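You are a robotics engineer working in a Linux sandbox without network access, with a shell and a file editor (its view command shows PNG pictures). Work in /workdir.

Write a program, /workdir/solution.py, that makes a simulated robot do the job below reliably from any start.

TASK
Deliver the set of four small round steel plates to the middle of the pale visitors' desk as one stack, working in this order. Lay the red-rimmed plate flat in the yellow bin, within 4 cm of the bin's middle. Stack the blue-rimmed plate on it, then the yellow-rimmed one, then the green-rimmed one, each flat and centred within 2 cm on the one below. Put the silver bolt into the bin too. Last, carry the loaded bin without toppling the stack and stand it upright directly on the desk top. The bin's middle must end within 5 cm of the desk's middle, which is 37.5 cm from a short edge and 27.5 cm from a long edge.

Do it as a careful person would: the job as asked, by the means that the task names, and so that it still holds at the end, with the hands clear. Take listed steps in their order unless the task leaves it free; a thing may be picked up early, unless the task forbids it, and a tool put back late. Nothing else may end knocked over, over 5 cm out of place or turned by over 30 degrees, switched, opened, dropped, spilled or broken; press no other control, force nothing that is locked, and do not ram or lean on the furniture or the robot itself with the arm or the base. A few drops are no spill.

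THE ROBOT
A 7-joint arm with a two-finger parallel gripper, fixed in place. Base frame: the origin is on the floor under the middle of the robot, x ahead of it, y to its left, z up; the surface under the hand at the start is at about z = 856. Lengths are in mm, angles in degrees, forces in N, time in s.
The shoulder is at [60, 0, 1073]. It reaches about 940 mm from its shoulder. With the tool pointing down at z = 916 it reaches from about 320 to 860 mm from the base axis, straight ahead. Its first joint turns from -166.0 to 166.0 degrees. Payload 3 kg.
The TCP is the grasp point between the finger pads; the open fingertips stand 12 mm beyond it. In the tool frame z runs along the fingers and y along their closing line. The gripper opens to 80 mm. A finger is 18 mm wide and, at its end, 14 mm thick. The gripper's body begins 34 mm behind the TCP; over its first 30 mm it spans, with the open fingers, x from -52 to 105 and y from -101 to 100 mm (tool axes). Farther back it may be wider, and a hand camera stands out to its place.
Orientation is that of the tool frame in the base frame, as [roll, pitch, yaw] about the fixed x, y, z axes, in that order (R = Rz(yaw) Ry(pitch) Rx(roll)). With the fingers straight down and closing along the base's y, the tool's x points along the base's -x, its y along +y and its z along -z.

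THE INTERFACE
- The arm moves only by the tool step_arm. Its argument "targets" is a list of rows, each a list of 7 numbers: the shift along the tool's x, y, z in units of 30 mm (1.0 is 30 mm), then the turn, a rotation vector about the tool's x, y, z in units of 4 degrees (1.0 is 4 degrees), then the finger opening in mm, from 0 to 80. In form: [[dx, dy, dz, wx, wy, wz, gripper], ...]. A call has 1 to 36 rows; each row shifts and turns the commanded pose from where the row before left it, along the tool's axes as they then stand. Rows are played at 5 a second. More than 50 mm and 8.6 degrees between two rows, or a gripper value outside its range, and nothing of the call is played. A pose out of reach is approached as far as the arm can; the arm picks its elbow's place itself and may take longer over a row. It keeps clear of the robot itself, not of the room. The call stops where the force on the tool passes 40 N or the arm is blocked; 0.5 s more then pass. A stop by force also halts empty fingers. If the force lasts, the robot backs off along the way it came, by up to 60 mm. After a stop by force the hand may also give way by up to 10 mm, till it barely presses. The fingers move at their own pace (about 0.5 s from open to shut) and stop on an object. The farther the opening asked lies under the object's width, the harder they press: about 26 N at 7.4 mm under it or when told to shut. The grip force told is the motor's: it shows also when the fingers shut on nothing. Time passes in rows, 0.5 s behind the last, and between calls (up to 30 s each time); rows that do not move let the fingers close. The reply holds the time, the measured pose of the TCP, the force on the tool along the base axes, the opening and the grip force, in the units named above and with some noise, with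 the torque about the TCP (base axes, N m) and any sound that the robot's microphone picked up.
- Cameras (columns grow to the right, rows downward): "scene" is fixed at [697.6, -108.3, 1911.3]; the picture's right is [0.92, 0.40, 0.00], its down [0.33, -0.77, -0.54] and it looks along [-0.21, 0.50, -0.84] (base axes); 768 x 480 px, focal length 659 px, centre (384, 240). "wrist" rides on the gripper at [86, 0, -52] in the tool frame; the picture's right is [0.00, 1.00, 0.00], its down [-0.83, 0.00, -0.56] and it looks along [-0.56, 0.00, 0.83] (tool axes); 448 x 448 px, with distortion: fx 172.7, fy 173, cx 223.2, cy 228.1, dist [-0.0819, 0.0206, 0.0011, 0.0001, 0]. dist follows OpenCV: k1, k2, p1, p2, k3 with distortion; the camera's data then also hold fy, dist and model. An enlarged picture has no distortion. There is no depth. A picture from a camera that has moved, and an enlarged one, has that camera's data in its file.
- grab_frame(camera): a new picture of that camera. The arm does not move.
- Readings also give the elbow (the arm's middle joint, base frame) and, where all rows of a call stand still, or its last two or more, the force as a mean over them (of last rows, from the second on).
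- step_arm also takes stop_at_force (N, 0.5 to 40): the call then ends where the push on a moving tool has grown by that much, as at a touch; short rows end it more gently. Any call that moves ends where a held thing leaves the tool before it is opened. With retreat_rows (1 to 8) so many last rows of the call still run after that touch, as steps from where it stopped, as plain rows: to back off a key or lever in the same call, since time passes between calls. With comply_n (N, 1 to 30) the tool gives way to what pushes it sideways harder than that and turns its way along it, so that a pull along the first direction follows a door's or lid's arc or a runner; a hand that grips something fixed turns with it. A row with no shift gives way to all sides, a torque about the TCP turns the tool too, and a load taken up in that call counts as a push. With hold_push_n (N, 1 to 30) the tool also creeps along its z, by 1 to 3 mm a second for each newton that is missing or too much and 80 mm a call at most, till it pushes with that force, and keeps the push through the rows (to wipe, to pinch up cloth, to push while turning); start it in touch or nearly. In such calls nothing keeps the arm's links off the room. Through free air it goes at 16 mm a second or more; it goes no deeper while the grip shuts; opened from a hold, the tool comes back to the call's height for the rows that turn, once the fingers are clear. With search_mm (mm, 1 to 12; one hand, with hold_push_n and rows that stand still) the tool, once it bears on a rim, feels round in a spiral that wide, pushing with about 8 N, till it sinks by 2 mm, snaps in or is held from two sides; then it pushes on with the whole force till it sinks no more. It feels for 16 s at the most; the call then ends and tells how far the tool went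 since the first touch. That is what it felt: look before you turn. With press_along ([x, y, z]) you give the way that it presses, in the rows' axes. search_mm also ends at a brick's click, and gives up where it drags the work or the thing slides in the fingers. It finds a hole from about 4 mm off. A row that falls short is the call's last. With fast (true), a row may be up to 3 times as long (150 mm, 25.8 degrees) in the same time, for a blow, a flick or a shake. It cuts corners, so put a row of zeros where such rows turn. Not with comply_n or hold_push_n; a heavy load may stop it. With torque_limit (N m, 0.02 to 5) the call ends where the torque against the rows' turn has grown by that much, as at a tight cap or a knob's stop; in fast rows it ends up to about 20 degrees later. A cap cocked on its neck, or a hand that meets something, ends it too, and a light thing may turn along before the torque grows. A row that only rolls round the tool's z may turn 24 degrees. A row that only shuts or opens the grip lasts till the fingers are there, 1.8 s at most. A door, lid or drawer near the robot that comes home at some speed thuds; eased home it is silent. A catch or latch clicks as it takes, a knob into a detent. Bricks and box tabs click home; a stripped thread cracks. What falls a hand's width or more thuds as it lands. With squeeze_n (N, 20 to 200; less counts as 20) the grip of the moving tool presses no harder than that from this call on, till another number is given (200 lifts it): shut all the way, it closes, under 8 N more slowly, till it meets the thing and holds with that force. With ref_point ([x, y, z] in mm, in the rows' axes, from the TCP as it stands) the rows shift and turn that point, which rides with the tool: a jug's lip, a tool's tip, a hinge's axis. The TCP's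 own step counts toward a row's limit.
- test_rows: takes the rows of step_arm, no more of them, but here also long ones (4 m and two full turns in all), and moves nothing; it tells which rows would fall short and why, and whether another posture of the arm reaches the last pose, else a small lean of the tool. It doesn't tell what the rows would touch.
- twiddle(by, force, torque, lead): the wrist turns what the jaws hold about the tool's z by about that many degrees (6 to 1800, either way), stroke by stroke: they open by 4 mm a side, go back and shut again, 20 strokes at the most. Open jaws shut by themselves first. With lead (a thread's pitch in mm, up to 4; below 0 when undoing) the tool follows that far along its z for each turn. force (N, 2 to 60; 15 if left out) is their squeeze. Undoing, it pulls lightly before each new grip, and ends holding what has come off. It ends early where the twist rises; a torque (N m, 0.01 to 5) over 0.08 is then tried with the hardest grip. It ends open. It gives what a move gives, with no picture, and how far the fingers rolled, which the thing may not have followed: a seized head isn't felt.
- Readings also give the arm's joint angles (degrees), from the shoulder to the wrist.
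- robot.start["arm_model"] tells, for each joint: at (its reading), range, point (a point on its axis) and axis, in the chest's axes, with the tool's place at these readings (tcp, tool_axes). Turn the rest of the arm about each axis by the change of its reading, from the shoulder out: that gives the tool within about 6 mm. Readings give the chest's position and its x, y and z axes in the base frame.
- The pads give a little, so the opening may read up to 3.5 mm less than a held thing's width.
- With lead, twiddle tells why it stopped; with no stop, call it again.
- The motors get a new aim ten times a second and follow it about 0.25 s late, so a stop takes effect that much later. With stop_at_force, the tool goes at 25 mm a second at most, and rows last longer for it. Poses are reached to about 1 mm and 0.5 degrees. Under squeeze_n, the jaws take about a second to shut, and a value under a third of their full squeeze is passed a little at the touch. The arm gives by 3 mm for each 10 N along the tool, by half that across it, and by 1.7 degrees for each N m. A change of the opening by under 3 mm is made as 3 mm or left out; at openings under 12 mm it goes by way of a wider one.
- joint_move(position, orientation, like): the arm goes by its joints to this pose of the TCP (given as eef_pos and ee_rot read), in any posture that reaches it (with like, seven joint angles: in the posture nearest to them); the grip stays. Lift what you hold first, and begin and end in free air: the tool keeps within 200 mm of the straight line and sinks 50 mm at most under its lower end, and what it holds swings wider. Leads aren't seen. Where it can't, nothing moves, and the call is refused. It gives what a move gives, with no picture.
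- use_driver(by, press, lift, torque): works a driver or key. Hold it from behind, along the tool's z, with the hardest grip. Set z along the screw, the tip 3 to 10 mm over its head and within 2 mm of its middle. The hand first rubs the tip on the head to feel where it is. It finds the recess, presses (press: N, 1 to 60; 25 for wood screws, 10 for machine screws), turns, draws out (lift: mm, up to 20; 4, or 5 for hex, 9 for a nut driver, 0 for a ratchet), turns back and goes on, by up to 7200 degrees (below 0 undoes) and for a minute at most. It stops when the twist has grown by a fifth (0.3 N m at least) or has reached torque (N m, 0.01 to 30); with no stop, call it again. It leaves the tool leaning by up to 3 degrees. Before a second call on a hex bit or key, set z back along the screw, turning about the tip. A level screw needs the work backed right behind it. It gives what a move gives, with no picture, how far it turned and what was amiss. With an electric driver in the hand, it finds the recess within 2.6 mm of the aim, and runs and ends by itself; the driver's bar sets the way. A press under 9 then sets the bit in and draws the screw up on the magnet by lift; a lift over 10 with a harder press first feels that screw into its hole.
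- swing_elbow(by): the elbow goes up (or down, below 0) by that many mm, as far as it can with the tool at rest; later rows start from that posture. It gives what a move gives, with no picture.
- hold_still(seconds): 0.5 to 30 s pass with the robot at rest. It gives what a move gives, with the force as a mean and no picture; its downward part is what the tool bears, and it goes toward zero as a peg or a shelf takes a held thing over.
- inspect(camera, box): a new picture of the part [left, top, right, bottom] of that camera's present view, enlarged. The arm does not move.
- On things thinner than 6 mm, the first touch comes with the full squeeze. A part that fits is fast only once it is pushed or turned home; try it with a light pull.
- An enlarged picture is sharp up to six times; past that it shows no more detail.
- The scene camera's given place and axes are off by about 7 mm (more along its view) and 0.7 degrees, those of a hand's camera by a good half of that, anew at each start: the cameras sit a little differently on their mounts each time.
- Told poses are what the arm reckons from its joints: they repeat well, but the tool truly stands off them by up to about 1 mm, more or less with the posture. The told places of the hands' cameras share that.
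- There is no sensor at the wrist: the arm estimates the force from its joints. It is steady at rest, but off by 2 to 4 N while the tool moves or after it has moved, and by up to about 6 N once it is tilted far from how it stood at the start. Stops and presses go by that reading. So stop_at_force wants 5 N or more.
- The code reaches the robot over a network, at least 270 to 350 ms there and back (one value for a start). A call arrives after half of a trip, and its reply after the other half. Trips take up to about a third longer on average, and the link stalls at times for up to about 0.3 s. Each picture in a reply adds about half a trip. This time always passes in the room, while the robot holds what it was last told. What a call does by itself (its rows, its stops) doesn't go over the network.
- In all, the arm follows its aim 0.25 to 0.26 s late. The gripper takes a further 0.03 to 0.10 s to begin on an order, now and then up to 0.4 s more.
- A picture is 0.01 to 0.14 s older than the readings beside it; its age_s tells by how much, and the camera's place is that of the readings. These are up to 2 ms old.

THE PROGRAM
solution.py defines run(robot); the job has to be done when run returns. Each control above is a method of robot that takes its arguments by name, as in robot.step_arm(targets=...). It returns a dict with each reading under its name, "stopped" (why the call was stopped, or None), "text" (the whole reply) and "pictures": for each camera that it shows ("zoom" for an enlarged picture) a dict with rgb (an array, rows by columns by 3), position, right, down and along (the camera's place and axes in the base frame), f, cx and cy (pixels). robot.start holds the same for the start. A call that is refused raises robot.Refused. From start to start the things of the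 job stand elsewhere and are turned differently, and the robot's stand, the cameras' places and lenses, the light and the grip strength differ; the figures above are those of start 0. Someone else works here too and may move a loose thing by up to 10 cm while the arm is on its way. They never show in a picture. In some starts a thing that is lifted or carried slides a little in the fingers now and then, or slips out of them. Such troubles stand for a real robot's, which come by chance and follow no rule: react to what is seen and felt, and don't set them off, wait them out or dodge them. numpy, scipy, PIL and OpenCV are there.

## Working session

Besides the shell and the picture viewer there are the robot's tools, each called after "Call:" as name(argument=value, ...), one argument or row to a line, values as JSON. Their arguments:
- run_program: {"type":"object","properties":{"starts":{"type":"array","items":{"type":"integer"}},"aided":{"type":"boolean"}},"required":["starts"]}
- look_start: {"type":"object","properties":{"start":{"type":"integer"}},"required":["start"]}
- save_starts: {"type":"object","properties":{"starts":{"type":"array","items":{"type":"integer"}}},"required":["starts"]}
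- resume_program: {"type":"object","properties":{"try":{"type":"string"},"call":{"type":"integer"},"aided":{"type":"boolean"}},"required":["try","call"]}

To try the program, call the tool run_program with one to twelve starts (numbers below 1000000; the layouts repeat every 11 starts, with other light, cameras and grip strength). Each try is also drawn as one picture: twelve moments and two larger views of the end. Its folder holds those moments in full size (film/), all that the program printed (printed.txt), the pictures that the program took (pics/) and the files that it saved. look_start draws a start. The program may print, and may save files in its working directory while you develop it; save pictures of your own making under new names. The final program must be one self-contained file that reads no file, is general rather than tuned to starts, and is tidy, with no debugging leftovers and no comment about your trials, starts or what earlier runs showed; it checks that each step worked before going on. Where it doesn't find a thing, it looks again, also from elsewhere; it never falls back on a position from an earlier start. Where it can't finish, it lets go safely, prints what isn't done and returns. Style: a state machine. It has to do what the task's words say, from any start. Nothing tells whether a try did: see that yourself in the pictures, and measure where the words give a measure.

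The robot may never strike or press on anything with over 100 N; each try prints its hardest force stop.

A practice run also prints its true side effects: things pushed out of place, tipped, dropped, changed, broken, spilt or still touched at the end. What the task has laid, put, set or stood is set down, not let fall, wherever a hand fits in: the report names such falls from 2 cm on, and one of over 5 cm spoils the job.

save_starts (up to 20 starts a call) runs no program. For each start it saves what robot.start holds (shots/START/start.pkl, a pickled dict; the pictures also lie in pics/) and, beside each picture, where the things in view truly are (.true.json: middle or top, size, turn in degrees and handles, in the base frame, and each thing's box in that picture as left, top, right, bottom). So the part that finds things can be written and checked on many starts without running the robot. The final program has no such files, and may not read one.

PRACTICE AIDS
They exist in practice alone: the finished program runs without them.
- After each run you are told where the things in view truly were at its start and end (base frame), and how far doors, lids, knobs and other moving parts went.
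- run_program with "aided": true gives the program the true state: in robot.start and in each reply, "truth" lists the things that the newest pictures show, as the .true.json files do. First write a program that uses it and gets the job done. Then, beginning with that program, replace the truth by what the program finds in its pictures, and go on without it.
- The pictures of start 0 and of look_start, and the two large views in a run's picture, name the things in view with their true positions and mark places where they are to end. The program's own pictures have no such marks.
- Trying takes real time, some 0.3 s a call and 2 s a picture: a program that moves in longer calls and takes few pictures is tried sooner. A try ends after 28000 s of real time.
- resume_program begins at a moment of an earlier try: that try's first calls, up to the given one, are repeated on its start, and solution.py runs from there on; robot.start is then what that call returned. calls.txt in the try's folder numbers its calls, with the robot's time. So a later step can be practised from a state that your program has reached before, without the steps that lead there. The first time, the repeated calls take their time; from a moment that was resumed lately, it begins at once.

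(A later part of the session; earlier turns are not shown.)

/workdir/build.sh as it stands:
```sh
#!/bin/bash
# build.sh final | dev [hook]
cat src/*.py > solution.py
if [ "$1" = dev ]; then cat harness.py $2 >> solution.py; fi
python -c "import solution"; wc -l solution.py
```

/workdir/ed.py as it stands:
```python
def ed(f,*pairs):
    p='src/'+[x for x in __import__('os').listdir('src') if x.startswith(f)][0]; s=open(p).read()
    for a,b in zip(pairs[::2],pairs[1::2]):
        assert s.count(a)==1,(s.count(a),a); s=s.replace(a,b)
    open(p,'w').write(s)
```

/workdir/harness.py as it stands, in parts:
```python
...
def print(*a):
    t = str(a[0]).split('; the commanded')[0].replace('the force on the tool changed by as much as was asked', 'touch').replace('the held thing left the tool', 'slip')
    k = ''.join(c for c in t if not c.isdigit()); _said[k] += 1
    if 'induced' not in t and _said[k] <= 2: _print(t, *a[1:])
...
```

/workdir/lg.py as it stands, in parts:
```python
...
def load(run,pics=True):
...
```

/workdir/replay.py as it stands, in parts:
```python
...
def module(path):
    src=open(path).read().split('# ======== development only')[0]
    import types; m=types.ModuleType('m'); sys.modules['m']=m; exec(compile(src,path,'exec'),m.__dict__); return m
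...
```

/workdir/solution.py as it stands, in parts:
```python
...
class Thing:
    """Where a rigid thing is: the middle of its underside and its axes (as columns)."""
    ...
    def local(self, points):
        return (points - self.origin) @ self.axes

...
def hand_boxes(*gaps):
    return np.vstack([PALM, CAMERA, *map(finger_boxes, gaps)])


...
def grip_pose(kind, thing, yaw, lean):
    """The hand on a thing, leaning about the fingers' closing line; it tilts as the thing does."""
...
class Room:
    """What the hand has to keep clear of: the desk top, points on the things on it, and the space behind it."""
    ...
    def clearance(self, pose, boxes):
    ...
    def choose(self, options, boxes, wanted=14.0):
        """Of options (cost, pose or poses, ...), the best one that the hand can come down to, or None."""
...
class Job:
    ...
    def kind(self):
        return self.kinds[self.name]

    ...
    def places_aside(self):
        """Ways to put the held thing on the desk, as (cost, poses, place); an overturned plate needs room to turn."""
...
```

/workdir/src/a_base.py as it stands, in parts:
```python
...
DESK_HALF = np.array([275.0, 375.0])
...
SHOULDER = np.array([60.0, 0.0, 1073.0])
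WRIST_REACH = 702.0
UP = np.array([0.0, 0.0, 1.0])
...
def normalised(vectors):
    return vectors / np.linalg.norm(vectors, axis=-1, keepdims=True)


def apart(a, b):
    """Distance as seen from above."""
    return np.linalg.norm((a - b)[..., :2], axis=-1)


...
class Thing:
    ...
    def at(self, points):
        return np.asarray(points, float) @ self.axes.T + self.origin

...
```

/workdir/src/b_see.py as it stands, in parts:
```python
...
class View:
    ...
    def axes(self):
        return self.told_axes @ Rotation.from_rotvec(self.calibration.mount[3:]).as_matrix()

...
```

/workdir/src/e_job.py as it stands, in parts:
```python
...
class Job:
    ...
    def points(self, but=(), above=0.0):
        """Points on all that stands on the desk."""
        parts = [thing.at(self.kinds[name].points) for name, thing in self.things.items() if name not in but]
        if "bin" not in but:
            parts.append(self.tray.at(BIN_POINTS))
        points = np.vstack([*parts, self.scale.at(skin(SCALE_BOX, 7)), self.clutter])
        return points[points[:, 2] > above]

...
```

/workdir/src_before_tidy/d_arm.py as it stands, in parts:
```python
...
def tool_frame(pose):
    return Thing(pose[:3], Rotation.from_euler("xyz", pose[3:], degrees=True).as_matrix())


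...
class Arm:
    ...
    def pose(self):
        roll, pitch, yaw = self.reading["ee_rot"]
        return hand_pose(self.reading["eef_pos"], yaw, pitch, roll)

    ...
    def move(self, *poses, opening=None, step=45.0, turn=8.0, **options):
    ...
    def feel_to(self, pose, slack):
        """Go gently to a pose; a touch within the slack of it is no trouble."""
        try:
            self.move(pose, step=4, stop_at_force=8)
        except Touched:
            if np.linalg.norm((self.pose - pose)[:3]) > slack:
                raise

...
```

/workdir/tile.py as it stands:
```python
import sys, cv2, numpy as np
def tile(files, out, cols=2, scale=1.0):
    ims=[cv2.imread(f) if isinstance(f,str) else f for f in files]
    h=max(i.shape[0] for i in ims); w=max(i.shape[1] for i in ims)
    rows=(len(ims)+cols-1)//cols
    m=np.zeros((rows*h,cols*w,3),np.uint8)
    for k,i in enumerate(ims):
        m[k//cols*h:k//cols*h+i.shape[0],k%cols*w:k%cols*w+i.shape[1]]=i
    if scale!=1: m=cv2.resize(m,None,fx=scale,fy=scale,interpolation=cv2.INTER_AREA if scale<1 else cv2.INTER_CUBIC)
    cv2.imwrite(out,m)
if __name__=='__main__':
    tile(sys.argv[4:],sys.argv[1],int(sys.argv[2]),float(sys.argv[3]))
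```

```bash
cd /workdir; grep -v "fit_\|best_fit" runs/036_start30/notes.txt | grep -B6 -A12 "blocked" | cut -c1-190; echo; tail -42 runs/036_start25/notes.txt | cut -c1-170
```

```text
 162.2 call 94 decide yellow pose [702, 223, 1056, 180, 0, 225] gap 80.0
 162.2 call 94 approach yellow pose [702, 223, 1056, 180, 0, 225] gap 80.0
 168.1 call 96 grip yellow pose [645, 144, 897, 182, 27, 225] gap 66.0
 171.7 call 98 carry yellow pose [646, 146, 878, 182, 27, 225] gap 53.0
 176.5 call 99 set_down yellow pose [584, 415, 881, 180, 0, 298] gap 53.0
 179.5 call 101 turn_over yellow pose [584, 415, 870, 180, 0, 298] gap 62.0
  TROUBLE stopped in row 4: the arm was blocked (forearm on something outside); the commanded pose is now the measured one at [587, 420, 893, 182, -59, 296]
 191.5 call 106 recover yellow pose [587, 420, 893, 182, -59, 296] gap 53.2
 194.8 call 108 search yellow pose [586, 420, 1056, 182, -59, 296] gap 65.2
 227.9 call 126 inspect yellow pose [626, 386, 1056, 180, 0, 356] gap 80.0
 240.0 call 132 decide yellow pose [703, 222, 1057, 180, 0, 225] gap 80.0
 240.0 call 132 approach yellow pose [703, 222, 1057, 180, 0, 225] gap 80.0
 247.4 call 134 grip yellow pose [592, 390, 890, 180, 0, 135] gap 66.0
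 250.9 call 136 carry yellow pose [591, 388, 872, 180, 0, 135] gap 53.2
 256.7 call 137 set_down yellow pose [584, 415, 880, 180, 0, 298] gap 53.2
 259.7 call 139 turn_over yellow pose [584, 415, 871, 180, 0, 299] gap 62.2
 275.3 call 146 search yellow pose [572, 435, 878, 180, -59, 299] gap 62.2
 309.2 call 165 inspect yellow pose [606, 434, 1056, 180, 0, 360] gap 80.0
 321.8 call 171 decide yellow pose [704, 223, 1056, 180, 0, 225] gap 80.0

    best_fit ('green', 2, ([716.3, 333.2, 914.0], 0, 1.6), 150.0)
    best_fit ('yellow', 2, ([716.1, 332.7, 903.0], 0, 0.0), 20.0)
    best_fit ('blue', 2, ([723.8, 326.2, 891.0], 0, 0.0), 16.0)
    best_fit ('red', 2, ([724.6, 325.4, 879.0], 0, 0.0), 12.0)
    fit_bolt ([727.1, 274.4, 879.0], 141, 0.0)
1014.9 call 589 decide bolt pose [699, 301, 1056, 180, 0, 226] gap 79.9
1014.9 call 589 grip_bin bin pose [699, 301, 1056, 180, 0, 226] gap 79.9
    fit_bin (1, ([748.9, 330.9, 875.0], 46, 0.0), 651)
1026.3 call 595 carry_bin bin pose [687, 369, 930, 181, 0, 226] gap 3.3
  TROUBLE the arm fell short of its aim at [479, 567, 926, 181, 0, 220]
1039.0 call 598 recover bin pose [479, 567, 926, 181, 0, 220] gap 3.0
1044.1 call 601 survey bin pose [478, 566, 1055, 181, 0, 220] gap 14.8
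    fit_bin (4, ([538.7, 523.8, 854.4], 40, 0.4), 1319)
    fit_bin (4, ([536.6, 541.4, 874.4], 134, 0.5), 262)
    fit_bin (4, ([541.2, 526.0, 854.5], -140, 0.6), 892)
    fit_bin (4, ([559.1, 514.5, 875.2], -47, 7.8), 476)
    fit_bin (4, ([538.7, 523.8, 854.4], 40, 0.4), 1319)
    fit_bin (4, ([538.8, 523.4, 856.0], 40, 0.0), 1225)
    fit_bin (4, ([538.8, 523.9, 875.0], 40, 0.0), 445)
1060.1 call 609 inspect bin pose [430, 590, 1175, 180, 0, 146] gap 79.9
    fit_bin (2, ([539.8, 523.9, 855.0], 40, 0.1), 841)
    fit_bin (2, ([539.4, 523.9, 856.0], 40, 0.0), 843)
    fit_bin (2, ([534.3, 517.7, 875.0], 45, 0.0), 175)
    best_fit ('green', 2, ([506.6, 529.5, 896.3], 0, 0.9), 148.0)
    best_fit ('yellow', 2, ([509.1, 526.0, 884.0], 0, 0.0), 24.0)
    best_fit ('blue', 2, ([515.6, 519.1, 872.0], 0, 0.0), 18.0)
    best_fit ('red', 2, ([514.9, 518.8, 860.0], 0, 0.0), 9.0)
    fit_bolt ([518.9, 462.2, 860.0], 135, 0.0)
1067.7 call 617 decide bin pose [484, 498, 1056, 180, 0, 220] gap 79.9
1067.7 call 617 grip_bin bin pose [484, 498, 1056, 180, 0, 220] gap 79.9
    fit_bin (1, ([538.7, 523.7, 856.0], 41, 0.0), 709)
1079.1 call 623 carry_bin bin pose [479, 568, 912, 180, 0, 220] gap 3.3
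1088.5 call 628 inspect bin pose [480, 565, 954, 178, 0, 220] gap 20.0
    fit_bin (2, ([539.1, 523.0, 854.9], 40, 0.1), 847)
    fit_bin (2, ([538.7, 522.9, 856.0], 40, 0.0), 849)
    fit_bin (2, ([533.1, 516.5, 875.0], 44, 0.0), 188)
    best_fit ('green', 2, ([505.2, 529.9, 896.3], 0, 1.1), 151.0)
    best_fit ('yellow', 2, ([508.9, 524.4, 884.0], 0, 0.0), 17.0)
    best_fit ('blue', 2, ([514.9, 518.2, 872.0], 0, 0.0), 18.0)
    best_fit ('red', 2, ([514.7, 517.8, 860.0], 0, 0.0), 8.0)
    fit_bolt ([518.3, 461.1, 860.0], 138, 0.0)
1097.3 call 637 decide bin pose [485, 497, 1056, 180, 0, 220] gap 79.9
```

```bash
cd /workdir; python - <<'EOF'
import pickle, numpy as np
for run, key in (('036_start30','turn_over'),('036_start25','_bin')):
    L=pickle.load(open(f'runs/{run}/log.pkl','rb'))
    print(run)
    for i,(t,kw,r) in enumerate(L):
        if key in t and t.startswith('step') and ('carry' in t or 'turn' in t or 'grip' in t or 'recover' in t):
            print(i,t,len(kw['targets']),np.round(r['eef_pos']),np.round(r['ee_rot']),np.round(r['joint angles']),np.round(r['elbow']),np.round(r['force']),r['finger_gap'],(r['stopped'] or '')[:60])
EOF
```

```text
036_start30
102 step_arm:turn_over_yellow 4 [586. 412. 877.] [180.  27. -62.] [  5.  39.  32. 102.  11.  43. -96.] [ 308.   66. 1275.] [-0. -1.  1.] 62.0 
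103 step_arm:turn_over_yellow 2 [586. 412. 871.] [180.  27. -62.] [  5.  40.  32. 102.  11.  42. -96.] [ 311.   66. 1272.] [-0. -1.  1.] 62.0 
104 step_arm:turn_over_yellow 1 [586. 412. 871.] [180.  27. -62.] [  5.  40.  32. 102.  11.  42. -96.] [ 311.   66. 1272.] [-0. -1.  1.] 53.2 
105 step_arm:turn_over_yellow 16 [583. 420. 897.] [-179.  -60.  -62.] [ 55.  50.  -4.  76. -50.  89. -48.] [ 232.  240. 1212.] [-1. -1. -1.] 53.2 
106 step_arm:turn_over_yellow 4 [587. 420. 893.] [-178.  -59.  -64.] [ 55.  50.  -4.  76. -50.  88. -47.] [ 234.  239. 1211.] [-1. -1. -1.] 53.2 stopped in row 4: the arm was blocked (forearm on something 
140 step_arm:turn_over_yellow 4 [586. 412. 876.] [-180.   27.  -61.] [  9.  38.  27. 102.  16.  43. -99.] [ 301.   78. 1279.] [0. 1. 0.] 62.2 
141 step_arm:turn_over_yellow 2 [584. 412. 871.] [180.  27. -62.] [  9.  38.  27. 102.  16.  43. -99.] [ 304.   78. 1276.] [-1. -1. -0.] 62.2 
142 step_arm:turn_over_yellow 1 [585. 412. 871.] [180.  27. -62.] [  9.  38.  27. 102.  16.  43. -99.] [ 304.   78. 1276.] [-0. -1. -1.] 53.5 
143 step_arm:turn_over_yellow 16 [583. 420. 897.] [-180.  -60.  -62.] [ 58.  50.  -8.  76. -47.  87. -49.] [ 225.  246. 1211.] [-0. -2. -1.] 53.5 
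144 step_arm:turn_over_yellow 4 [581. 420. 882.] [-180.  -60.  -62.] [ 58.  51.  -8.  77. -47.  86. -48.] [ 226.  248. 1206.] [ 0. -3.  0.] 53.0 stopped in row 4: the force on the tool changed by as much a
145 step_arm:turn_over_yellow 9 [573. 435. 878.] [180. -60. -61.] [ 59.  53.  -7.  74. -46.  87. -48.] [ 224.  253. 1197.] [-0. -3.  8.] 52.5 
146 step_arm:turn_over_yellow 1 [572. 435. 878.] [180. -59. -61.] [ 59.  53.  -7.  74. -46.  87. -48.] [ 224.  253. 1198.] [-0. -2.  1.] 62.2 
036_start25
590 step_arm:grip_bin_bin 2 [ 686.  369. 1056.] [-180.    0. -135.] [ 22.  35.  12.  71.  -7.  74. -11.] [ 282.  109. 1286.] [1. 0. 0.] 79.9 
591 step_arm:grip_bin_bin 2 [ 687.  370. 1001.] [ 180.   -0. -135.] [ 22.  37.  12.  76.  -7.  68. -11.] [ 290.  110. 1277.] [-1. -2.  1.] 20.0 
593 step_arm:grip_bin_bin 3 [686. 369. 970.] [-180.   -0. -135.] [ 22.  38.  12.  78.  -8.  64. -10.] [ 294.  112. 1271.] [0. 0. 1.] 20.0 
594 step_arm:grip_bin_bin 11 [686. 369. 930.] [-180.    0. -134.] [ 22.  40.  11.  81.  -9.  60. -10.] [ 301.  115. 1261.] [-1. -0.  2.] 20.0 
595 step_arm:grip_bin_bin 1 [687. 369. 930.] [-179.    0. -134.] [ 22.  40.  11.  81.  -9.  59. -10.] [ 301.  116. 1261.] [-0. -2.  5.] 3.3 
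596 step_arm:carry_bin_bin 5 [687. 369. 940.] [ 179.    0. -135.] [ 21.  40.  12.  80.  -8.  61. -11.] [ 301.  112. 1263.] [ 1.  0. -5.] 3.0 
597 step_arm:carry_bin_bin 29 [480. 569. 944.] [ 180.    0. -140.] [ 41.  36.  15.  87. -10.  58.  19.] [ 234.  182. 1282.] [ 1. -2.  0.] 3.0 
598 step_arm:carry_bin_bin 14 [479. 567. 926.] [-179.    0. -140.] [ 42.  37.  14.  88. -12.  57.  20.] [ 234.  186. 1277.] [-3. -2. 23.] 3.0 
599 step_arm:recover_bin 4 [479. 567. 926.] [-179.    0. -140.] [ 42.  37.  14.  88. -12.  57.  20.] [ 234.  186. 1278.] [-1. -1.  6.] 3.0 stopped in row 3: the force on the tool changed by as much a
600 step_arm:recover_bin 1 [479. 566. 924.] [-179.   -0. -140.] [ 42.  37.  14.  88. -11.  57.  20.] [ 235.  186. 1277.] [ 1. -0.  4.] 14.8 
601 step_arm:recover_bin 5 [ 478.  566. 1055.] [-179.   -0. -140.] [42. 30. 16. 79. -9. 72. 18.] [ 215.  168. 1306.] [ 2. -0.  1.] 14.8 
618 step_arm:grip_bin_bin 2 [ 479.  568. 1056.] [-180.   -0. -140.] [44. 30. 12. 78. -7. 72. 17.] [ 212.  173. 1305.] [ 0. -2.  2.] 79.9 
619 step_arm:grip_bin_bin 3 [478. 569. 981.] [ 180.    0. -140.] [44. 33. 12. 85. -7. 62. 18.] [ 221.  179. 1294.] [ 0. -2.  1.] 20.4 
621 step_arm:grip_bin_bin 3 [479. 567. 950.] [-180.    0. -140.] [44. 35. 12. 87. -8. 59. 18.] [ 226.  184. 1286.] [ 1. -2.  1.] 20.4 
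622 step_arm:grip_bin_bin 10 [478. 569. 912.] [-180.    0. -140.] [44. 38. 12. 88. -9. 55. 19.] [ 232.  192. 1273.] [-0.  0.  2.] 20.4 
623 step_arm:grip_bin_bin 1 [479. 568. 912.] [-180.    0. -140.] [45. 38. 11. 88. -9. 55. 19.] [ 232.  192. 1273.] [1. 0. 2.] 3.3 
624 step_arm:carry_bin_bin 5 [477. 568. 921.] [ 179.    0. -140.] [44. 37. 12. 88. -8. 56. 18.] [ 232.  189. 1277.] [ 0. -1. -6.] 3.0 
625 step_arm:carry_bin_bin 1 [480. 566. 926.] [ 180.   -0. -139.] [44. 37. 12. 88. -8. 56. 18.] [ 231.  188. 1278.] [ 1. -1. -5.] 3.0 
626 step_arm:carry_bin_bin 8 [479. 566. 912.] [-178.    0. -140.] [ 45.  38.  11.  88. -10.  56.  19.] [ 231.  193. 1273.] [ 0.  1. -0.] 3.0 
627 step_arm:carry_bin_bin 1 [479. 566. 913.] [-178.    0. -140.] [ 45.  38.  11.  88. -10.  56.  20.] [ 230.  194. 1274.] [0. 1. 1.] 20.0 
628 step_arm:carry_bin_bin 5 [480. 565. 954.] [ 178.   -0. -140.] [43. 34. 13. 88. -6. 58. 17.] [ 228.  179. 1288.] [-1. -1.  1.] 20.0 
```

```bash
cd /workdir; cat replay.py; python - <<'EOF'
from ed import ed
ed('d',
'''def wrist_centre(pose):
    along = tool_frame(pose).axes[:, 2]
    top = pose[:3] - 207 * along
    outward = top - SHOULDER
    return top - 88 * normalised(outward - along * (outward @ along))


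def overreach(pose):
    return np.linalg.norm(wrist_centre(pose) - SHOULDER) - WRIST_REACH
''',
'''def wrist(pose):
    """The middle of the wrist, and that of the forearm's end beside it."""
    along = tool_frame(pose).axes[:, 2]
    top = pose[:3] - 207 * along
    left = normalised(np.cross(top - SHOULDER, along))
    middle = top - 88 * np.cross(along, left)
    return np.array([middle, middle + 80 * left])


def overreach(pose):
    return np.linalg.norm(wrist(pose)[0] - SHOULDER) - WRIST_REACH
''',
'''        points = self.points[(apart(self.points, tool.at(-160 * UP)) < 220) & (self.points[:, 2] > pose[2] - 45)]
''',
'''        points = self.points[(apart(self.points, tool.at(-160 * UP)) < 220) & (self.points[:, 2] > pose[2] - 45)]
''',
'''        return min(distances.min(initial=99), np.linalg.norm(points - wrist_centre(pose), axis=1).min(initial=199) - 55,
                   body[:, 2].min(), DESK_HALF[0] + 50 - body[:, 0].max())
''',
'''        joint = (np.linalg.norm(points[:, None] - wrist(pose), axis=2) - [55, 48]).min(initial=99)
        return min(distances.min(initial=99), joint, body[:, 2].min(), DESK_HALF[0] + 50 - body[:, 0].max())
''',
'''    def feel_to(self, pose, slack):
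        """Go gently to a pose; a touch within the slack of it is no trouble."""
        try:
            self.move(pose, step=4, stop_at_force=8)
''',
'''    def feel_to(self, pose, slack, force=8):
        """Go gently to a pose; a touch within the slack of it is no trouble."""
        try:
            self.move(pose, step=4, stop_at_force=force)
''')
EOF
./build.sh dev
```

```text
import sys,numpy as np,cv2,importlib.util
from lg import load
from tile import tile
np.set_printoptions(suppress=True,linewidth=200,precision=1)
class Stop(BaseException): pass
def module(path):
    src=open(path).read().split('# ======== development only')[0]
    import types; m=types.ModuleType('m'); sys.modules['m']=m; exec(compile(src,path,'exec'),m.__dict__); return m
class Fake:
    class Refused(Exception): pass
    def __init__(s,L,n): s.L=L; s.i=0; s.n=n; s.start=L[0][2]
    def __getattr__(s,name):
        def call(**kw):
            if s.i>=s.n or s.i+1>=len(s.L): raise Stop
            s.i+=1; assert s.L[s.i][0].startswith(name+':'),(s.i,name,s.L[s.i][0]); return s.L[s.i][2]
        return call
def replay(run,n,path=None):
    """the job as it stood after call n"""
    m=module(path or f'runs/{run}/solution.py'); L=load(run); job=m.Job(Fake(L,n)); m.print=lambda *a:0
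    try: job.run()
    except Stop: pass
    return m,job,L
def view_at(job,L,i,m):
    r=[x[2] for x in L[:i+1] if 'eef_pos' in x[2]][-1]; ro,p,y=r['ee_rot']
    return m.View(list(L[i][2]['pictures'].values())[-1],job.arm.calibration,m.tool_frame(m.hand_pose(r['eef_pos'],y,p,ro)),r['finger_gap'])
def truth(L,i,name): return [t for t in L[i][2]['truth'] if t['name']==name]
1500 solution.py
```

```bash
cd /workdir; cat > /tmp/cmp.py <<'EOF'
import sys; sys.path.insert(0,'/workdir')
import numpy as np, replay as R, time
from lg import load
for s in sys.argv[1:]:
    run=f'035_start{s}'; L=load(run); m=R.module('solution.py'); m.print=lambda *a:0
    diffs=[]
    class F(R.Fake):
        def __getattr__(self,name):
            def call(**kw):
                if self.i+1>=len(self.L): raise R.Stop
                self.i+=1; t,k,r=self.L[self.i]
                if not t.startswith(name+':'): diffs.append((self.i,t,'other call')); raise R.Stop
                if name=='step_arm':
                    a,b=np.array(kw['targets']),np.array(k['targets'])
                    if a.shape!=b.shape or np.abs(a-b).max()>0.05: diffs.append((self.i,t))
                return r
            return call
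    job=m.Job(F(L,999)); snap={}
    oc=job.carry
    def carry():
        if job.name=='green' and not snap:
            k=job.kinds['green']; job.kinds['green']=m.OVERTURNED; kind=m.OVERTURNED
            load_=m.tool_frame(m.grip_pose(kind,m.Thing(np.zeros(3),np.eye(3)),0,0)).local(kind.points)
            boxes=np.vstack([m.hand_boxes(kind.release),np.c_[load_.min(0),load_.max(0)][None]])
            room=m.Room(job.desk,job.points(['green'])); t=time.time()
            o=room.choose(job.places_aside(),boxes,wanted=20)
            snap['o']=None if o is None else (round(o[0],1),o[2].origin.round().tolist(),round(o[2].yaw),[round(room.clearance(p,boxes)) for p in o[1]],round(time.time()-t,1))
            job.kinds['green']=k
        return oc()
    job.carry=carry
    try: job.run()
    except R.Stop: pass
    print(run,diffs,snap,flush=True)
EOF
(python /tmp/cmp.py 54 55 56 57 58 59 > /tmp/c1 2>&1 &  python /tmp/cmp.py 60 61 62 63 64 > /tmp/c2 2>&1; wait); cat /tmp/c1 /tmp/c2
```

```text
035_start54 [(131, 'step_arm:carry_bolt')] {'o': (np.float64(3.6), [469.0, 161.0, 856.0], -78, [9, 8], 0.3)}
035_start55 [] {'o': (np.float64(4.4), [506.0, 198.0, 856.0], -76, [9, 8], 0.3)}
035_start56 [] {'o': (np.float64(3.9), [467.0, 163.0, 856.0], -78, [9, 8], 0.5)}
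035_start57 [] {'o': (np.float64(1.2), [426.0, 252.0, 856.0], -65, [9, 8], 0.5)}
035_start58 [] {'o': (np.float64(3.4), [451.0, 310.0, 856.0], -62, [9, 8], 0.3)}
035_start59 [] {'o': (np.float64(10.8), [382.0, 340.0, 856.0], -113, [9, 8], 0.9)}
035_start60 [(26, 'step_arm:carry_red'), (97, 'step_arm:carry_yellow'), (164, 'step_arm:carry_bolt')] {'o': (np.float64(6.9), [470.0, 93.0, 856.0], -57, [9, 8], 0.5)}
035_start61 [(120, 'step_arm:carry_bolt'), (122, 'step_arm:set_down_bolt'), (123, 'step_arm:inspect_bolt'), (124, 'step_arm:inspect_bolt'), (125, 'grab_frame:inspect_bolt', 'other call')] {'o': (np.float64(7.1), [345.0, 307.0, 856.0], -113, [9, 8], 1.1)}
035_start62 [] {'o': (np.float64(15.2), [470.0, 163.0, 856.0], -48, [9, 8], 0.7)}
035_start63 [] {'o': (np.float64(4.3), [463.0, 216.0, 856.0], -72, [9, 8], 0.6)}
035_start64 [] {'o': (np.float64(0.9), [427.0, 320.0, 856.0], -59, [9, 8], 0.3)}
```

```bash
cd /workdir; sed "s#R.module('solution.py')#R.module(f'runs/{run}/solution.py')#" /tmp/cmp.py > /tmp/cmp_old.py; (python /tmp/cmp_old.py 54 61 > /tmp/c1 2>&1 &  python /tmp/cmp_old.py 60 > /tmp/c2 2>&1; wait); cat /tmp/c1 /tmp/c2; grep -v "fit_\|best_fit" runs/035_start61/notes.txt | grep bolt | cut -c1-140; cat lg.py | head -20
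```

```text
035_start54 [(131, 'step_arm:carry_bolt')] {'o': (np.float64(3.6), [469.0, 161.0, 856.0], -78, [9, 8], 0.3)}
035_start61 [(120, 'step_arm:carry_bolt'), (122, 'step_arm:set_down_bolt'), (123, 'step_arm:inspect_bolt'), (124, 'step_arm:inspect_bolt'), (125, 'grab_frame:inspect_bolt', 'other call')] {'o': (np.float64(4.9), [401.0, 362.0, 856.0], -83, [9, 8], 0.7)}
035_start60 [(26, 'step_arm:carry_red'), (97, 'step_arm:carry_yellow'), (164, 'step_arm:carry_bolt')] {'o': (np.float64(6.9), [470.0, 93.0, 856.0], -57, [9, 8], 0.5)}
    bolt_guesses [[687.0, 531.0, 856.0], [510.0, 659.0, 856.0], [708.0, 556.0, 856.0], [453.0, 734.0, 856.0]]
 155.7 call 97 approach bolt pose [577, 228, 1056, 180, 0, 225] gap 79.9
 165.6 call 101 grip bolt pose [692, 533, 891, 180, 15, 243] gap 52.0
 169.2 call 103 carry bolt pose [692, 533, 873, 180, 15, 243] gap 8.5
 171.1 call 104 set_down bolt pose [604, 517, 898, 180, 15, 243] gap 8.5
 174.8 call 106 inspect bolt pose [604, 518, 872, 180, 15, 243] gap 16.4
 185.2 call 113 decide bolt pose [577, 227, 1056, 180, 0, 225] gap 79.9
 185.2 call 113 approach bolt pose [577, 227, 1056, 180, 0, 225] gap 79.9
 194.7 call 117 grip bolt pose [602, 520, 890, 180, 0, 243] gap 52.0
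 198.0 call 119 carry bolt pose [603, 519, 872, 180, 0, 243] gap 8.5
 205.8 call 120 set_down bolt pose [608, 193, 919, 180, 0, 314] gap 8.3
 209.7 call 122 inspect bolt pose [608, 193, 896, 180, 0, 315] gap 16.4
 221.2 call 131 decide bolt pose [578, 227, 1056, 180, 0, 225] gap 79.9
import glob,pickle,sys,cv2,numpy as np
from tile import tile
def load(run,pics=True):
    L=pickle.load(open(f'runs/{run}/log.pkl','rb'))
    F=sorted(glob.glob(f'runs/{run}/pics/*.png'),key=lambda f:(int(f.split('/')[-1].split('_')[0]),f))
    if L[0][2].get('time',0)>1: L[0][2].pop('pictures',None); F=F[-sum(len(r.get('pictures',{})) for _,_,r in L):]
    for i,(tag,kw,r) in enumerate(L):
        for k,c in sorted(r.get('pictures',{}).items()):
            f=F.pop(0); assert k in f,(k,f)
            if pics: c['rgb']=cv2.imread(f)[...,::-1].copy()
    return L
if __name__=='__main__':
    # lg.py run calls|prefix cols scale
    ims=[]
    for run in sys.argv[1].split(','):
        for i,(tag,kw,r) in enumerate(load(run)):
            if any((p.isdigit() and int(p)==i) or ('-' in p and int(p.split('-')[0])<=i<=int(p.split('-')[1])) or tag.startswith(p) for p in sys.argv[2].split(',')):
                for k,c in r.get('pictures',{}).items():
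                    im=cv2.resize(np.ascontiguousarray(c['rgb'][...,::-1]),(448,448),interpolation=cv2.INTER_AREA); cv2.putText(im,'%s %d %s'%(run[9:],i,tag.split(':')[-1]),(4,14),0,.5,(255,0,255),1); ims.append(im)
    tile(ims,'/tmp/t.png',int(sys.argv[3]),float(sys.argv[4]))
```

```bash
cd /workdir; python - <<'EOF'
from ed import ed
ed('e', '''        self.arm.move(goal, goal, goal, step=3)
''', '''        self.arm.feel_to(goal, slack=30, force=13)
''')
EOF
sed -i "s/^import random; DROPS = .*/DROPS = ('yellow', 'green')/; s/^ZONE = .*/ZONE = (-120, -100)/" hook_drop.py; ./build.sh dev hook_drop.py
```

```text
1532 solution.py
```

Call:
run_program(
  starts=[30,27,29,32,33,35],
  aided=true,
)

```text
start 30: the program ran to its end; ended at 588 s after 322 calls; force stops 0; side effects: none; picture: runs/037_start30/film.png
truly, at the start (base frame, mm): stop disc middle [515.0, 320.0, 862.0], turned -85.0 degrees; mill bin top [756.0, 253.0, 879.0], turned -45.0 degrees; stop disc middle [611.0, 561.0, 862.0], turned -145.0 degrees; stop disc middle [401.0, 248.0, 862.0], turned -24.0 degrees; stop disc middle [580.0, 172.0, 862.0], turned -78.0 degrees; bolt middle [707.0, 567.0, 865.0], turned 153.0 degrees; worn end mill bin middle [756.0, 253.0, 910.0], turned -45.0 degrees; visitor counter top [536.0, 448.0, 856.0], turned -64.0 degrees
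truly, at the end (base frame, mm): stop disc middle [521.0, 455.0, 866.0], turned -99.0 degrees; mill bin top [540.0, 450.0, 860.0], turned -50.0 degrees; stop disc middle [519.0, 455.0, 878.0], turned -166.0 degrees; stop disc middle [518.0, 455.0, 890.0], turned -28.0 degrees; stop disc middle [517.0, 454.0, 902.0], turned -118.0 degrees; bolt middle [515.0, 391.0, 869.0], turned 129.0 degrees; worn end mill bin middle [540.0, 450.0, 891.0], turned -50.0 degrees; visitor counter top [536.0, 448.0, 856.0], turned -64.0 degrees; potted plant middle [329.0, 516.0, 933.0], turned -45.0 degrees; bowl of dried flowers middle [372.0, 653.0, 911.0], turned -45.0 degrees; leaflet box middle [575.0, 710.0, 886.0], turned -64.0 degrees; bench scale middle [743.0, 240.0, 865.0], turned -45.0 degrees; bench scale tare button middle [721.0, 140.0, 875.0], slid to -0.0 (shut 0.0, open 2.0)
truly, parts that move: bench scale tare button slides from 0 (shut) to 2 (open) mm: 0.2 at the start, -0 to 2 on the way, -0 at the end
yellow@-101 -> s-22,16,9/0 s-23,18,21/0 s-76,14,26/50 s-180,66,-13/0
green@-117 -> s-10,16,9/0 s-12,17,21/0 s-12,17,33/0 s-109,24,24/68
Done: the loaded bin stands at the desk's middle.
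585 s _red _blu ?yel ~yel ?yel ~yel ?yel _yel _yel ?gre _gre _gre _bol _bol

start 27: the program ran to its end; ended at 637 s after 344 calls; force stops 0; side effects: none; picture: runs/037_start27/film.png
truly, at the start (base frame, mm): stop disc middle [404.0, 520.0, 862.0], turned -50.0 degrees; mill bin top [669.0, 269.0, 879.0], turned -45.0 degrees; stop disc middle [427.0, 339.0, 862.0], turned -24.0 degrees; stop disc middle [470.0, 196.0, 862.0], turned 34.0 degrees; stop disc middle [447.0, 30.0, 862.0], turned 128.0 degrees; bolt middle [561.0, 545.0, 865.0], turned -177.0 degrees; worn end mill bin middle [669.0, 269.0, 910.0], turned -45.0 degrees; visitor counter top [501.0, 413.0, 856.0], turned -64.0 degrees; potted plant middle [243.0, 531.0, 933.0], turned -45.0 degrees; bowl of dried flowers middle [286.0, 669.0, 911.0], turned -45.0 degrees
truly, at the end (base frame, mm): stop disc middle [480.0, 411.0, 866.0], turned -68.0 degrees; mill bin top [507.0, 415.0, 860.0], turned -45.0 degrees; stop disc middle [481.0, 411.0, 878.0], turned -23.0 degrees; stop disc middle [481.0, 411.0, 890.0], turned 94.0 degrees; stop disc middle [481.0, 411.0, 902.0], turned -180.0 degrees; bolt middle [490.0, 353.0, 869.0], turned 134.0 degrees; worn end mill bin middle [507.0, 415.0, 891.0], turned -45.0 degrees; visitor counter top [501.0, 413.0, 856.0], turned -64.0 degrees; potted plant middle [243.0, 531.0, 933.0], turned -45.0 degrees; bench scale middle [656.0, 256.0, 865.0], turned -45.0 degrees; bench scale tare button middle [634.0, 156.0, 875.0], slid to -0.0 (shut 0.0, open 2.0); leaflet box middle [540.0, 674.0, 886.0], turned -64.0 degrees; bowl of dried flowers middle [286.0, 669.0, 911.0], turned -45.0 degrees
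truly, parts that move: bench scale tare button slides from 0 (shut) to 2 (open) mm: 0.2 at the start, -0 to 2 on the way, -0 at the end
carry (blue): stopped in row 7: slip
yellow@-110 -> s-23,17,9/0 s-22,16,21/0 s-161,29,-13/180
green@-119 -> s-23,17,9/0 s-22,16,21/0 s-22,16,33/0 s-150,4,-8/164
grip (bolt): the fingers are 0 mm apart
Done: the loaded bin stands at the desk's middle.
634 s _red ?blu _blu ?yel _yel turn_overyel ?yel _yel ?gre _gre turn_overgre ?gre _gre ?bol _bol

start 29: the program ran to its end; ended at 557 s after 289 calls; force stops 0; side effects: none; picture: runs/037_start29/film.png
truly, at the start (base frame, mm): stop disc middle [411.0, 418.0, 862.0], turned 141.0 degrees; mill bin top [659.0, 284.0, 879.0], turned -45.0 degrees; stop disc middle [501.0, 534.0, 862.0], turned 56.0 degrees; stop disc middle [414.0, 266.0, 862.0], turned 27.0 degrees; stop disc middle [484.0, 181.0, 862.0], turned -127.0 degrees; bolt middle [484.0, 403.0, 865.0], turned -141.0 degrees; worn end mill bin middle [659.0, 285.0, 910.0], turned -45.0 degrees; visitor counter top [501.0, 484.0, 856.0], turned -64.0 degrees; bench scale tare button middle [624.0, 172.0, 875.0], slid to 0.2 (shut 0.0, open 2.0)
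truly, at the end (base frame, mm): stop disc middle [490.0, 491.0, 866.0], turned 160.0 degrees; mill bin top [506.0, 486.0, 860.0], turned -44.0 degrees; stop disc middle [490.0, 490.0, 878.0], turned 76.0 degrees; stop disc middle [491.0, 488.0, 890.0], turned -157.0 degrees; stop disc middle [490.0, 487.0, 902.0], turned -167.0 degrees; bolt middle [491.0, 426.0, 869.0], turned 135.0 degrees; worn end mill bin middle [506.0, 486.0, 891.0], turned -44.0 degrees; visitor counter top [501.0, 484.0, 856.0], turned -64.0 degrees; potted plant middle [233.0, 547.0, 933.0], turned -45.0 degrees; bench scale middle [646.0, 272.0, 865.0], turned -45.0 degrees; bowl of dried flowers middle [276.0, 684.0, 911.0], turned -45.0 degrees; leaflet box middle [540.0, 745.0, 886.0], turned -64.0 degrees; bench scale tare button middle [624.0, 172.0, 875.0], slid to -0.0 (shut 0.0, open 2.0)
truly, parts that move: bench scale tare button slides from 0 (shut) to 2 (open) mm: 0.2 at the start, -0 to 2 on the way, -0 at the end
yellow@-110 -> s-23,16,9/0 s-24,15,21/0 s-85,13,29/71 s-196,50,-13/0
green@-106 -> s-6,15,9/0 s-7,14,21/0 s-8,12,33/0 s-110,21,24/65
Done: the loaded bin stands at the desk's middle.
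554 s _red _blu ?yel ~yel ?yel ~yel ?yel _yel ?gre _gre _gre _bol

start 32: the program ran to its end; ended at 1062 s after 562 calls; force stops 0; side effects: stop disc tipped; picture: runs/037_start32/film.png
truly, at the start (base frame, mm): stop disc middle [356.0, 632.0, 862.0], turned 59.0 degrees; mill bin top [672.0, 337.0, 879.0], turned -45.0 degrees; stop disc middle [479.0, 391.0, 862.0], turned -97.0 degrees; stop disc middle [407.0, 175.0, 862.0], turned 128.0 degrees; stop disc middle [509.0, 198.0, 862.0], turned -51.0 degrees; bolt middle [417.0, 525.0, 865.0], turned 79.0 degrees; worn end mill bin middle [672.0, 337.0, 910.0], turned -45.0 degrees; visitor counter top [501.0, 484.0, 856.0], turned -64.0 degrees
truly, at the end (base frame, mm): stop disc middle [645.0, 332.0, 884.0], turned 67.0 degrees; mill bin top [672.0, 337.0, 878.0], turned -45.0 degrees; stop disc middle [645.0, 331.0, 896.0], turned -97.0 degrees; stop disc middle [585.0, 264.0, 899.0], turned 137.0 degrees; stop disc middle [509.0, 198.0, 862.0], turned -51.0 degrees; bolt middle [417.0, 525.0, 865.0], turned 79.0 degrees; worn end mill bin middle [672.0, 337.0, 909.0], turned -45.0 degrees; visitor counter top [501.0, 484.0, 856.0], turned -64.0 degrees; leaflet box middle [540.0, 745.0, 886.0], turned -64.0 degrees; bowl of dried flowers middle [289.0, 737.0, 911.0], turned -45.0 degrees; potted plant middle [244.0, 601.0, 933.0], turned -44.0 degrees; bench scale middle [659.0, 324.0, 865.0], turned -45.0 degrees
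truly, parts that move: bench scale tare button slides from 0 (shut) to 2 (open) mm: 0.2 at the start, 0.2 to 1.4 on the way, 1.4 at the end
grip (red): stopped in row 3: touch
yellow@-108 -> s-23,15,9/0 s-24,14,21/0 s-114,10,24/72 s-214,17,-13/0
drag (yellow): there is no room for the hand
Not done: the yellow-rimmed plate isn't stacked; the green-rimmed plate isn't stacked; the bolt isn't in the bin; the bin doesn't stand at the desk's middle
1061 s ?red _red _red _blu ?yel ~yel ?yel give_upyel

start 33: the program ran to its end; ended at 712 s after 385 calls; force stops 0; side effects: none; picture: runs/037_start33/film.png
truly, at the start (base frame, mm): stop disc middle [349.0, 530.0, 862.0], turned -151.0 degrees; mill bin top [709.0, 371.0, 879.0], turned -45.0 degrees; stop disc middle [515.0, 582.0, 862.0], turned -4.0 degrees; stop disc middle [413.0, 246.0, 862.0], turned -5.0 degrees; stop disc middle [496.0, 282.0, 862.0], turned 147.0 degrees; bolt middle [431.0, 438.0, 865.0], turned 142.0 degrees; worn end mill bin middle [709.0, 371.0, 910.0], turned -45.0 degrees; visitor counter top [537.0, 519.0, 856.0], turned -64.0 degrees; potted plant middle [282.0, 633.0, 933.0], turned -45.0 degrees
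truly, at the end (base frame, mm): stop disc middle [511.0, 517.0, 866.0], turned 38.0 degrees; mill bin top [540.0, 522.0, 860.0], turned -46.0 degrees; stop disc middle [510.0, 516.0, 878.0], turned -8.0 degrees; stop disc middle [510.0, 515.0, 890.0], turned -142.0 degrees; stop disc middle [510.0, 515.0, 902.0], turned 36.0 degrees; bolt middle [516.0, 458.0, 869.0], turned 133.0 degrees; worn end mill bin middle [540.0, 522.0, 891.0], turned -46.0 degrees; visitor counter top [537.0, 519.0, 856.0], turned -64.0 degrees; potted plant middle [282.0, 633.0, 933.0], turned -45.0 degrees; bench scale middle [695.0, 357.0, 865.0], turned -45.0 degrees; leaflet box middle [575.0, 780.0, 886.0], turned -64.0 degrees; bench scale tare button middle [673.0, 258.0, 875.0], slid to -0.0 (shut 0.0, open 2.0); bowl of dried flowers middle [325.0, 771.0, 911.0], turned -45.0 degrees
truly, parts that move: bench scale tare button slides from 0 (shut) to 2 (open) mm: 0.2 at the start, -0 to 2 on the way, -0 at the end
yellow@-112 -> s-22,17,9/0 s-25,17,21/0 s-155,5,-13/180 s-212,87,-13/0
approach (yellow): it isn't where it was
green@-109 -> s-23,16,9/0 s-24,16,21/0 s-24,16,33/0 s-156,2,-13/180
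carry (green): stopped in row 4: slip
Done: the loaded bin stands at the desk's middle.
709 s _red _blu ?yel _yel turn_overyel ?yel ?yel _yel ?gre ?gre _gre turn_overgre ?gre _gre turn_overgre ?gre _gre _bol

start 35: the program ran to its end; ended at 625 s after 366 calls; force stops 0; side effects: none; picture: runs/037_start35/film.png
truly, at the start (base frame, mm): stop disc middle [584.0, 437.0, 862.0], turned -76.0 degrees; mill bin top [723.0, 285.0, 879.0], turned -45.0 degrees; stop disc middle [501.0, 320.0, 862.0], turned -58.0 degrees; stop disc middle [436.0, 175.0, 862.0], turned -40.0 degrees; stop disc middle [402.0, 262.0, 862.0], turned 9.0 degrees; bolt middle [658.0, 529.0, 865.0], turned 106.0 degrees; worn end mill bin middle [724.0, 285.0, 910.0], turned -45.0 degrees; visitor counter top [501.0, 484.0, 856.0], turned -64.0 degrees; potted plant middle [296.0, 548.0, 933.0], turned -45.0 degrees
truly, at the end (base frame, mm): stop disc middle [477.0, 484.0, 866.0], turned -73.0 degrees; mill bin top [505.0, 488.0, 860.0], turned -50.0 degrees; stop disc middle [477.0, 484.0, 878.0], turned -64.0 degrees; stop disc middle [476.0, 484.0, 890.0], turned 28.0 degrees; stop disc middle [476.0, 483.0, 902.0], turned -14.0 degrees; bolt middle [481.0, 426.0, 869.0], turned 128.0 degrees; worn end mill bin middle [505.0, 488.0, 891.0], turned -50.0 degrees; visitor counter top [501.0, 484.0, 856.0], turned -64.0 degrees; potted plant middle [296.0, 548.0, 933.0], turned -45.0 degrees; bowl of dried flowers middle [340.0, 685.0, 911.0], turned -45.0 degrees; leaflet box middle [540.0, 745.0, 886.0], turned -64.0 degrees; bench scale middle [711.0, 272.0, 865.0], turned -45.0 degrees
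truly, parts that move: bench scale tare button slides from 0 (shut) to 2 (open) mm: 0.2 at the start, -0 to 2 on the way, -0 at the end
carry (red): stopped in row 5: slip
carry (red): stopped in row 18: slip
yellow@-108 -> s-23,15,9/0 s-23,15,21/0 s-156,26,-13/180
green@-116 -> s-22,15,9/0 s-23,16,21/0 s-24,16,33/0 s-111,14,24/64
carry (green): stopped in row 10: slip
Done: the loaded bin stands at the desk's middle.
623 s ?red ?red _red _blu ?yel _yel turn_overyel ?yel _yel ?gre ?gre _gre _bol _bol
```

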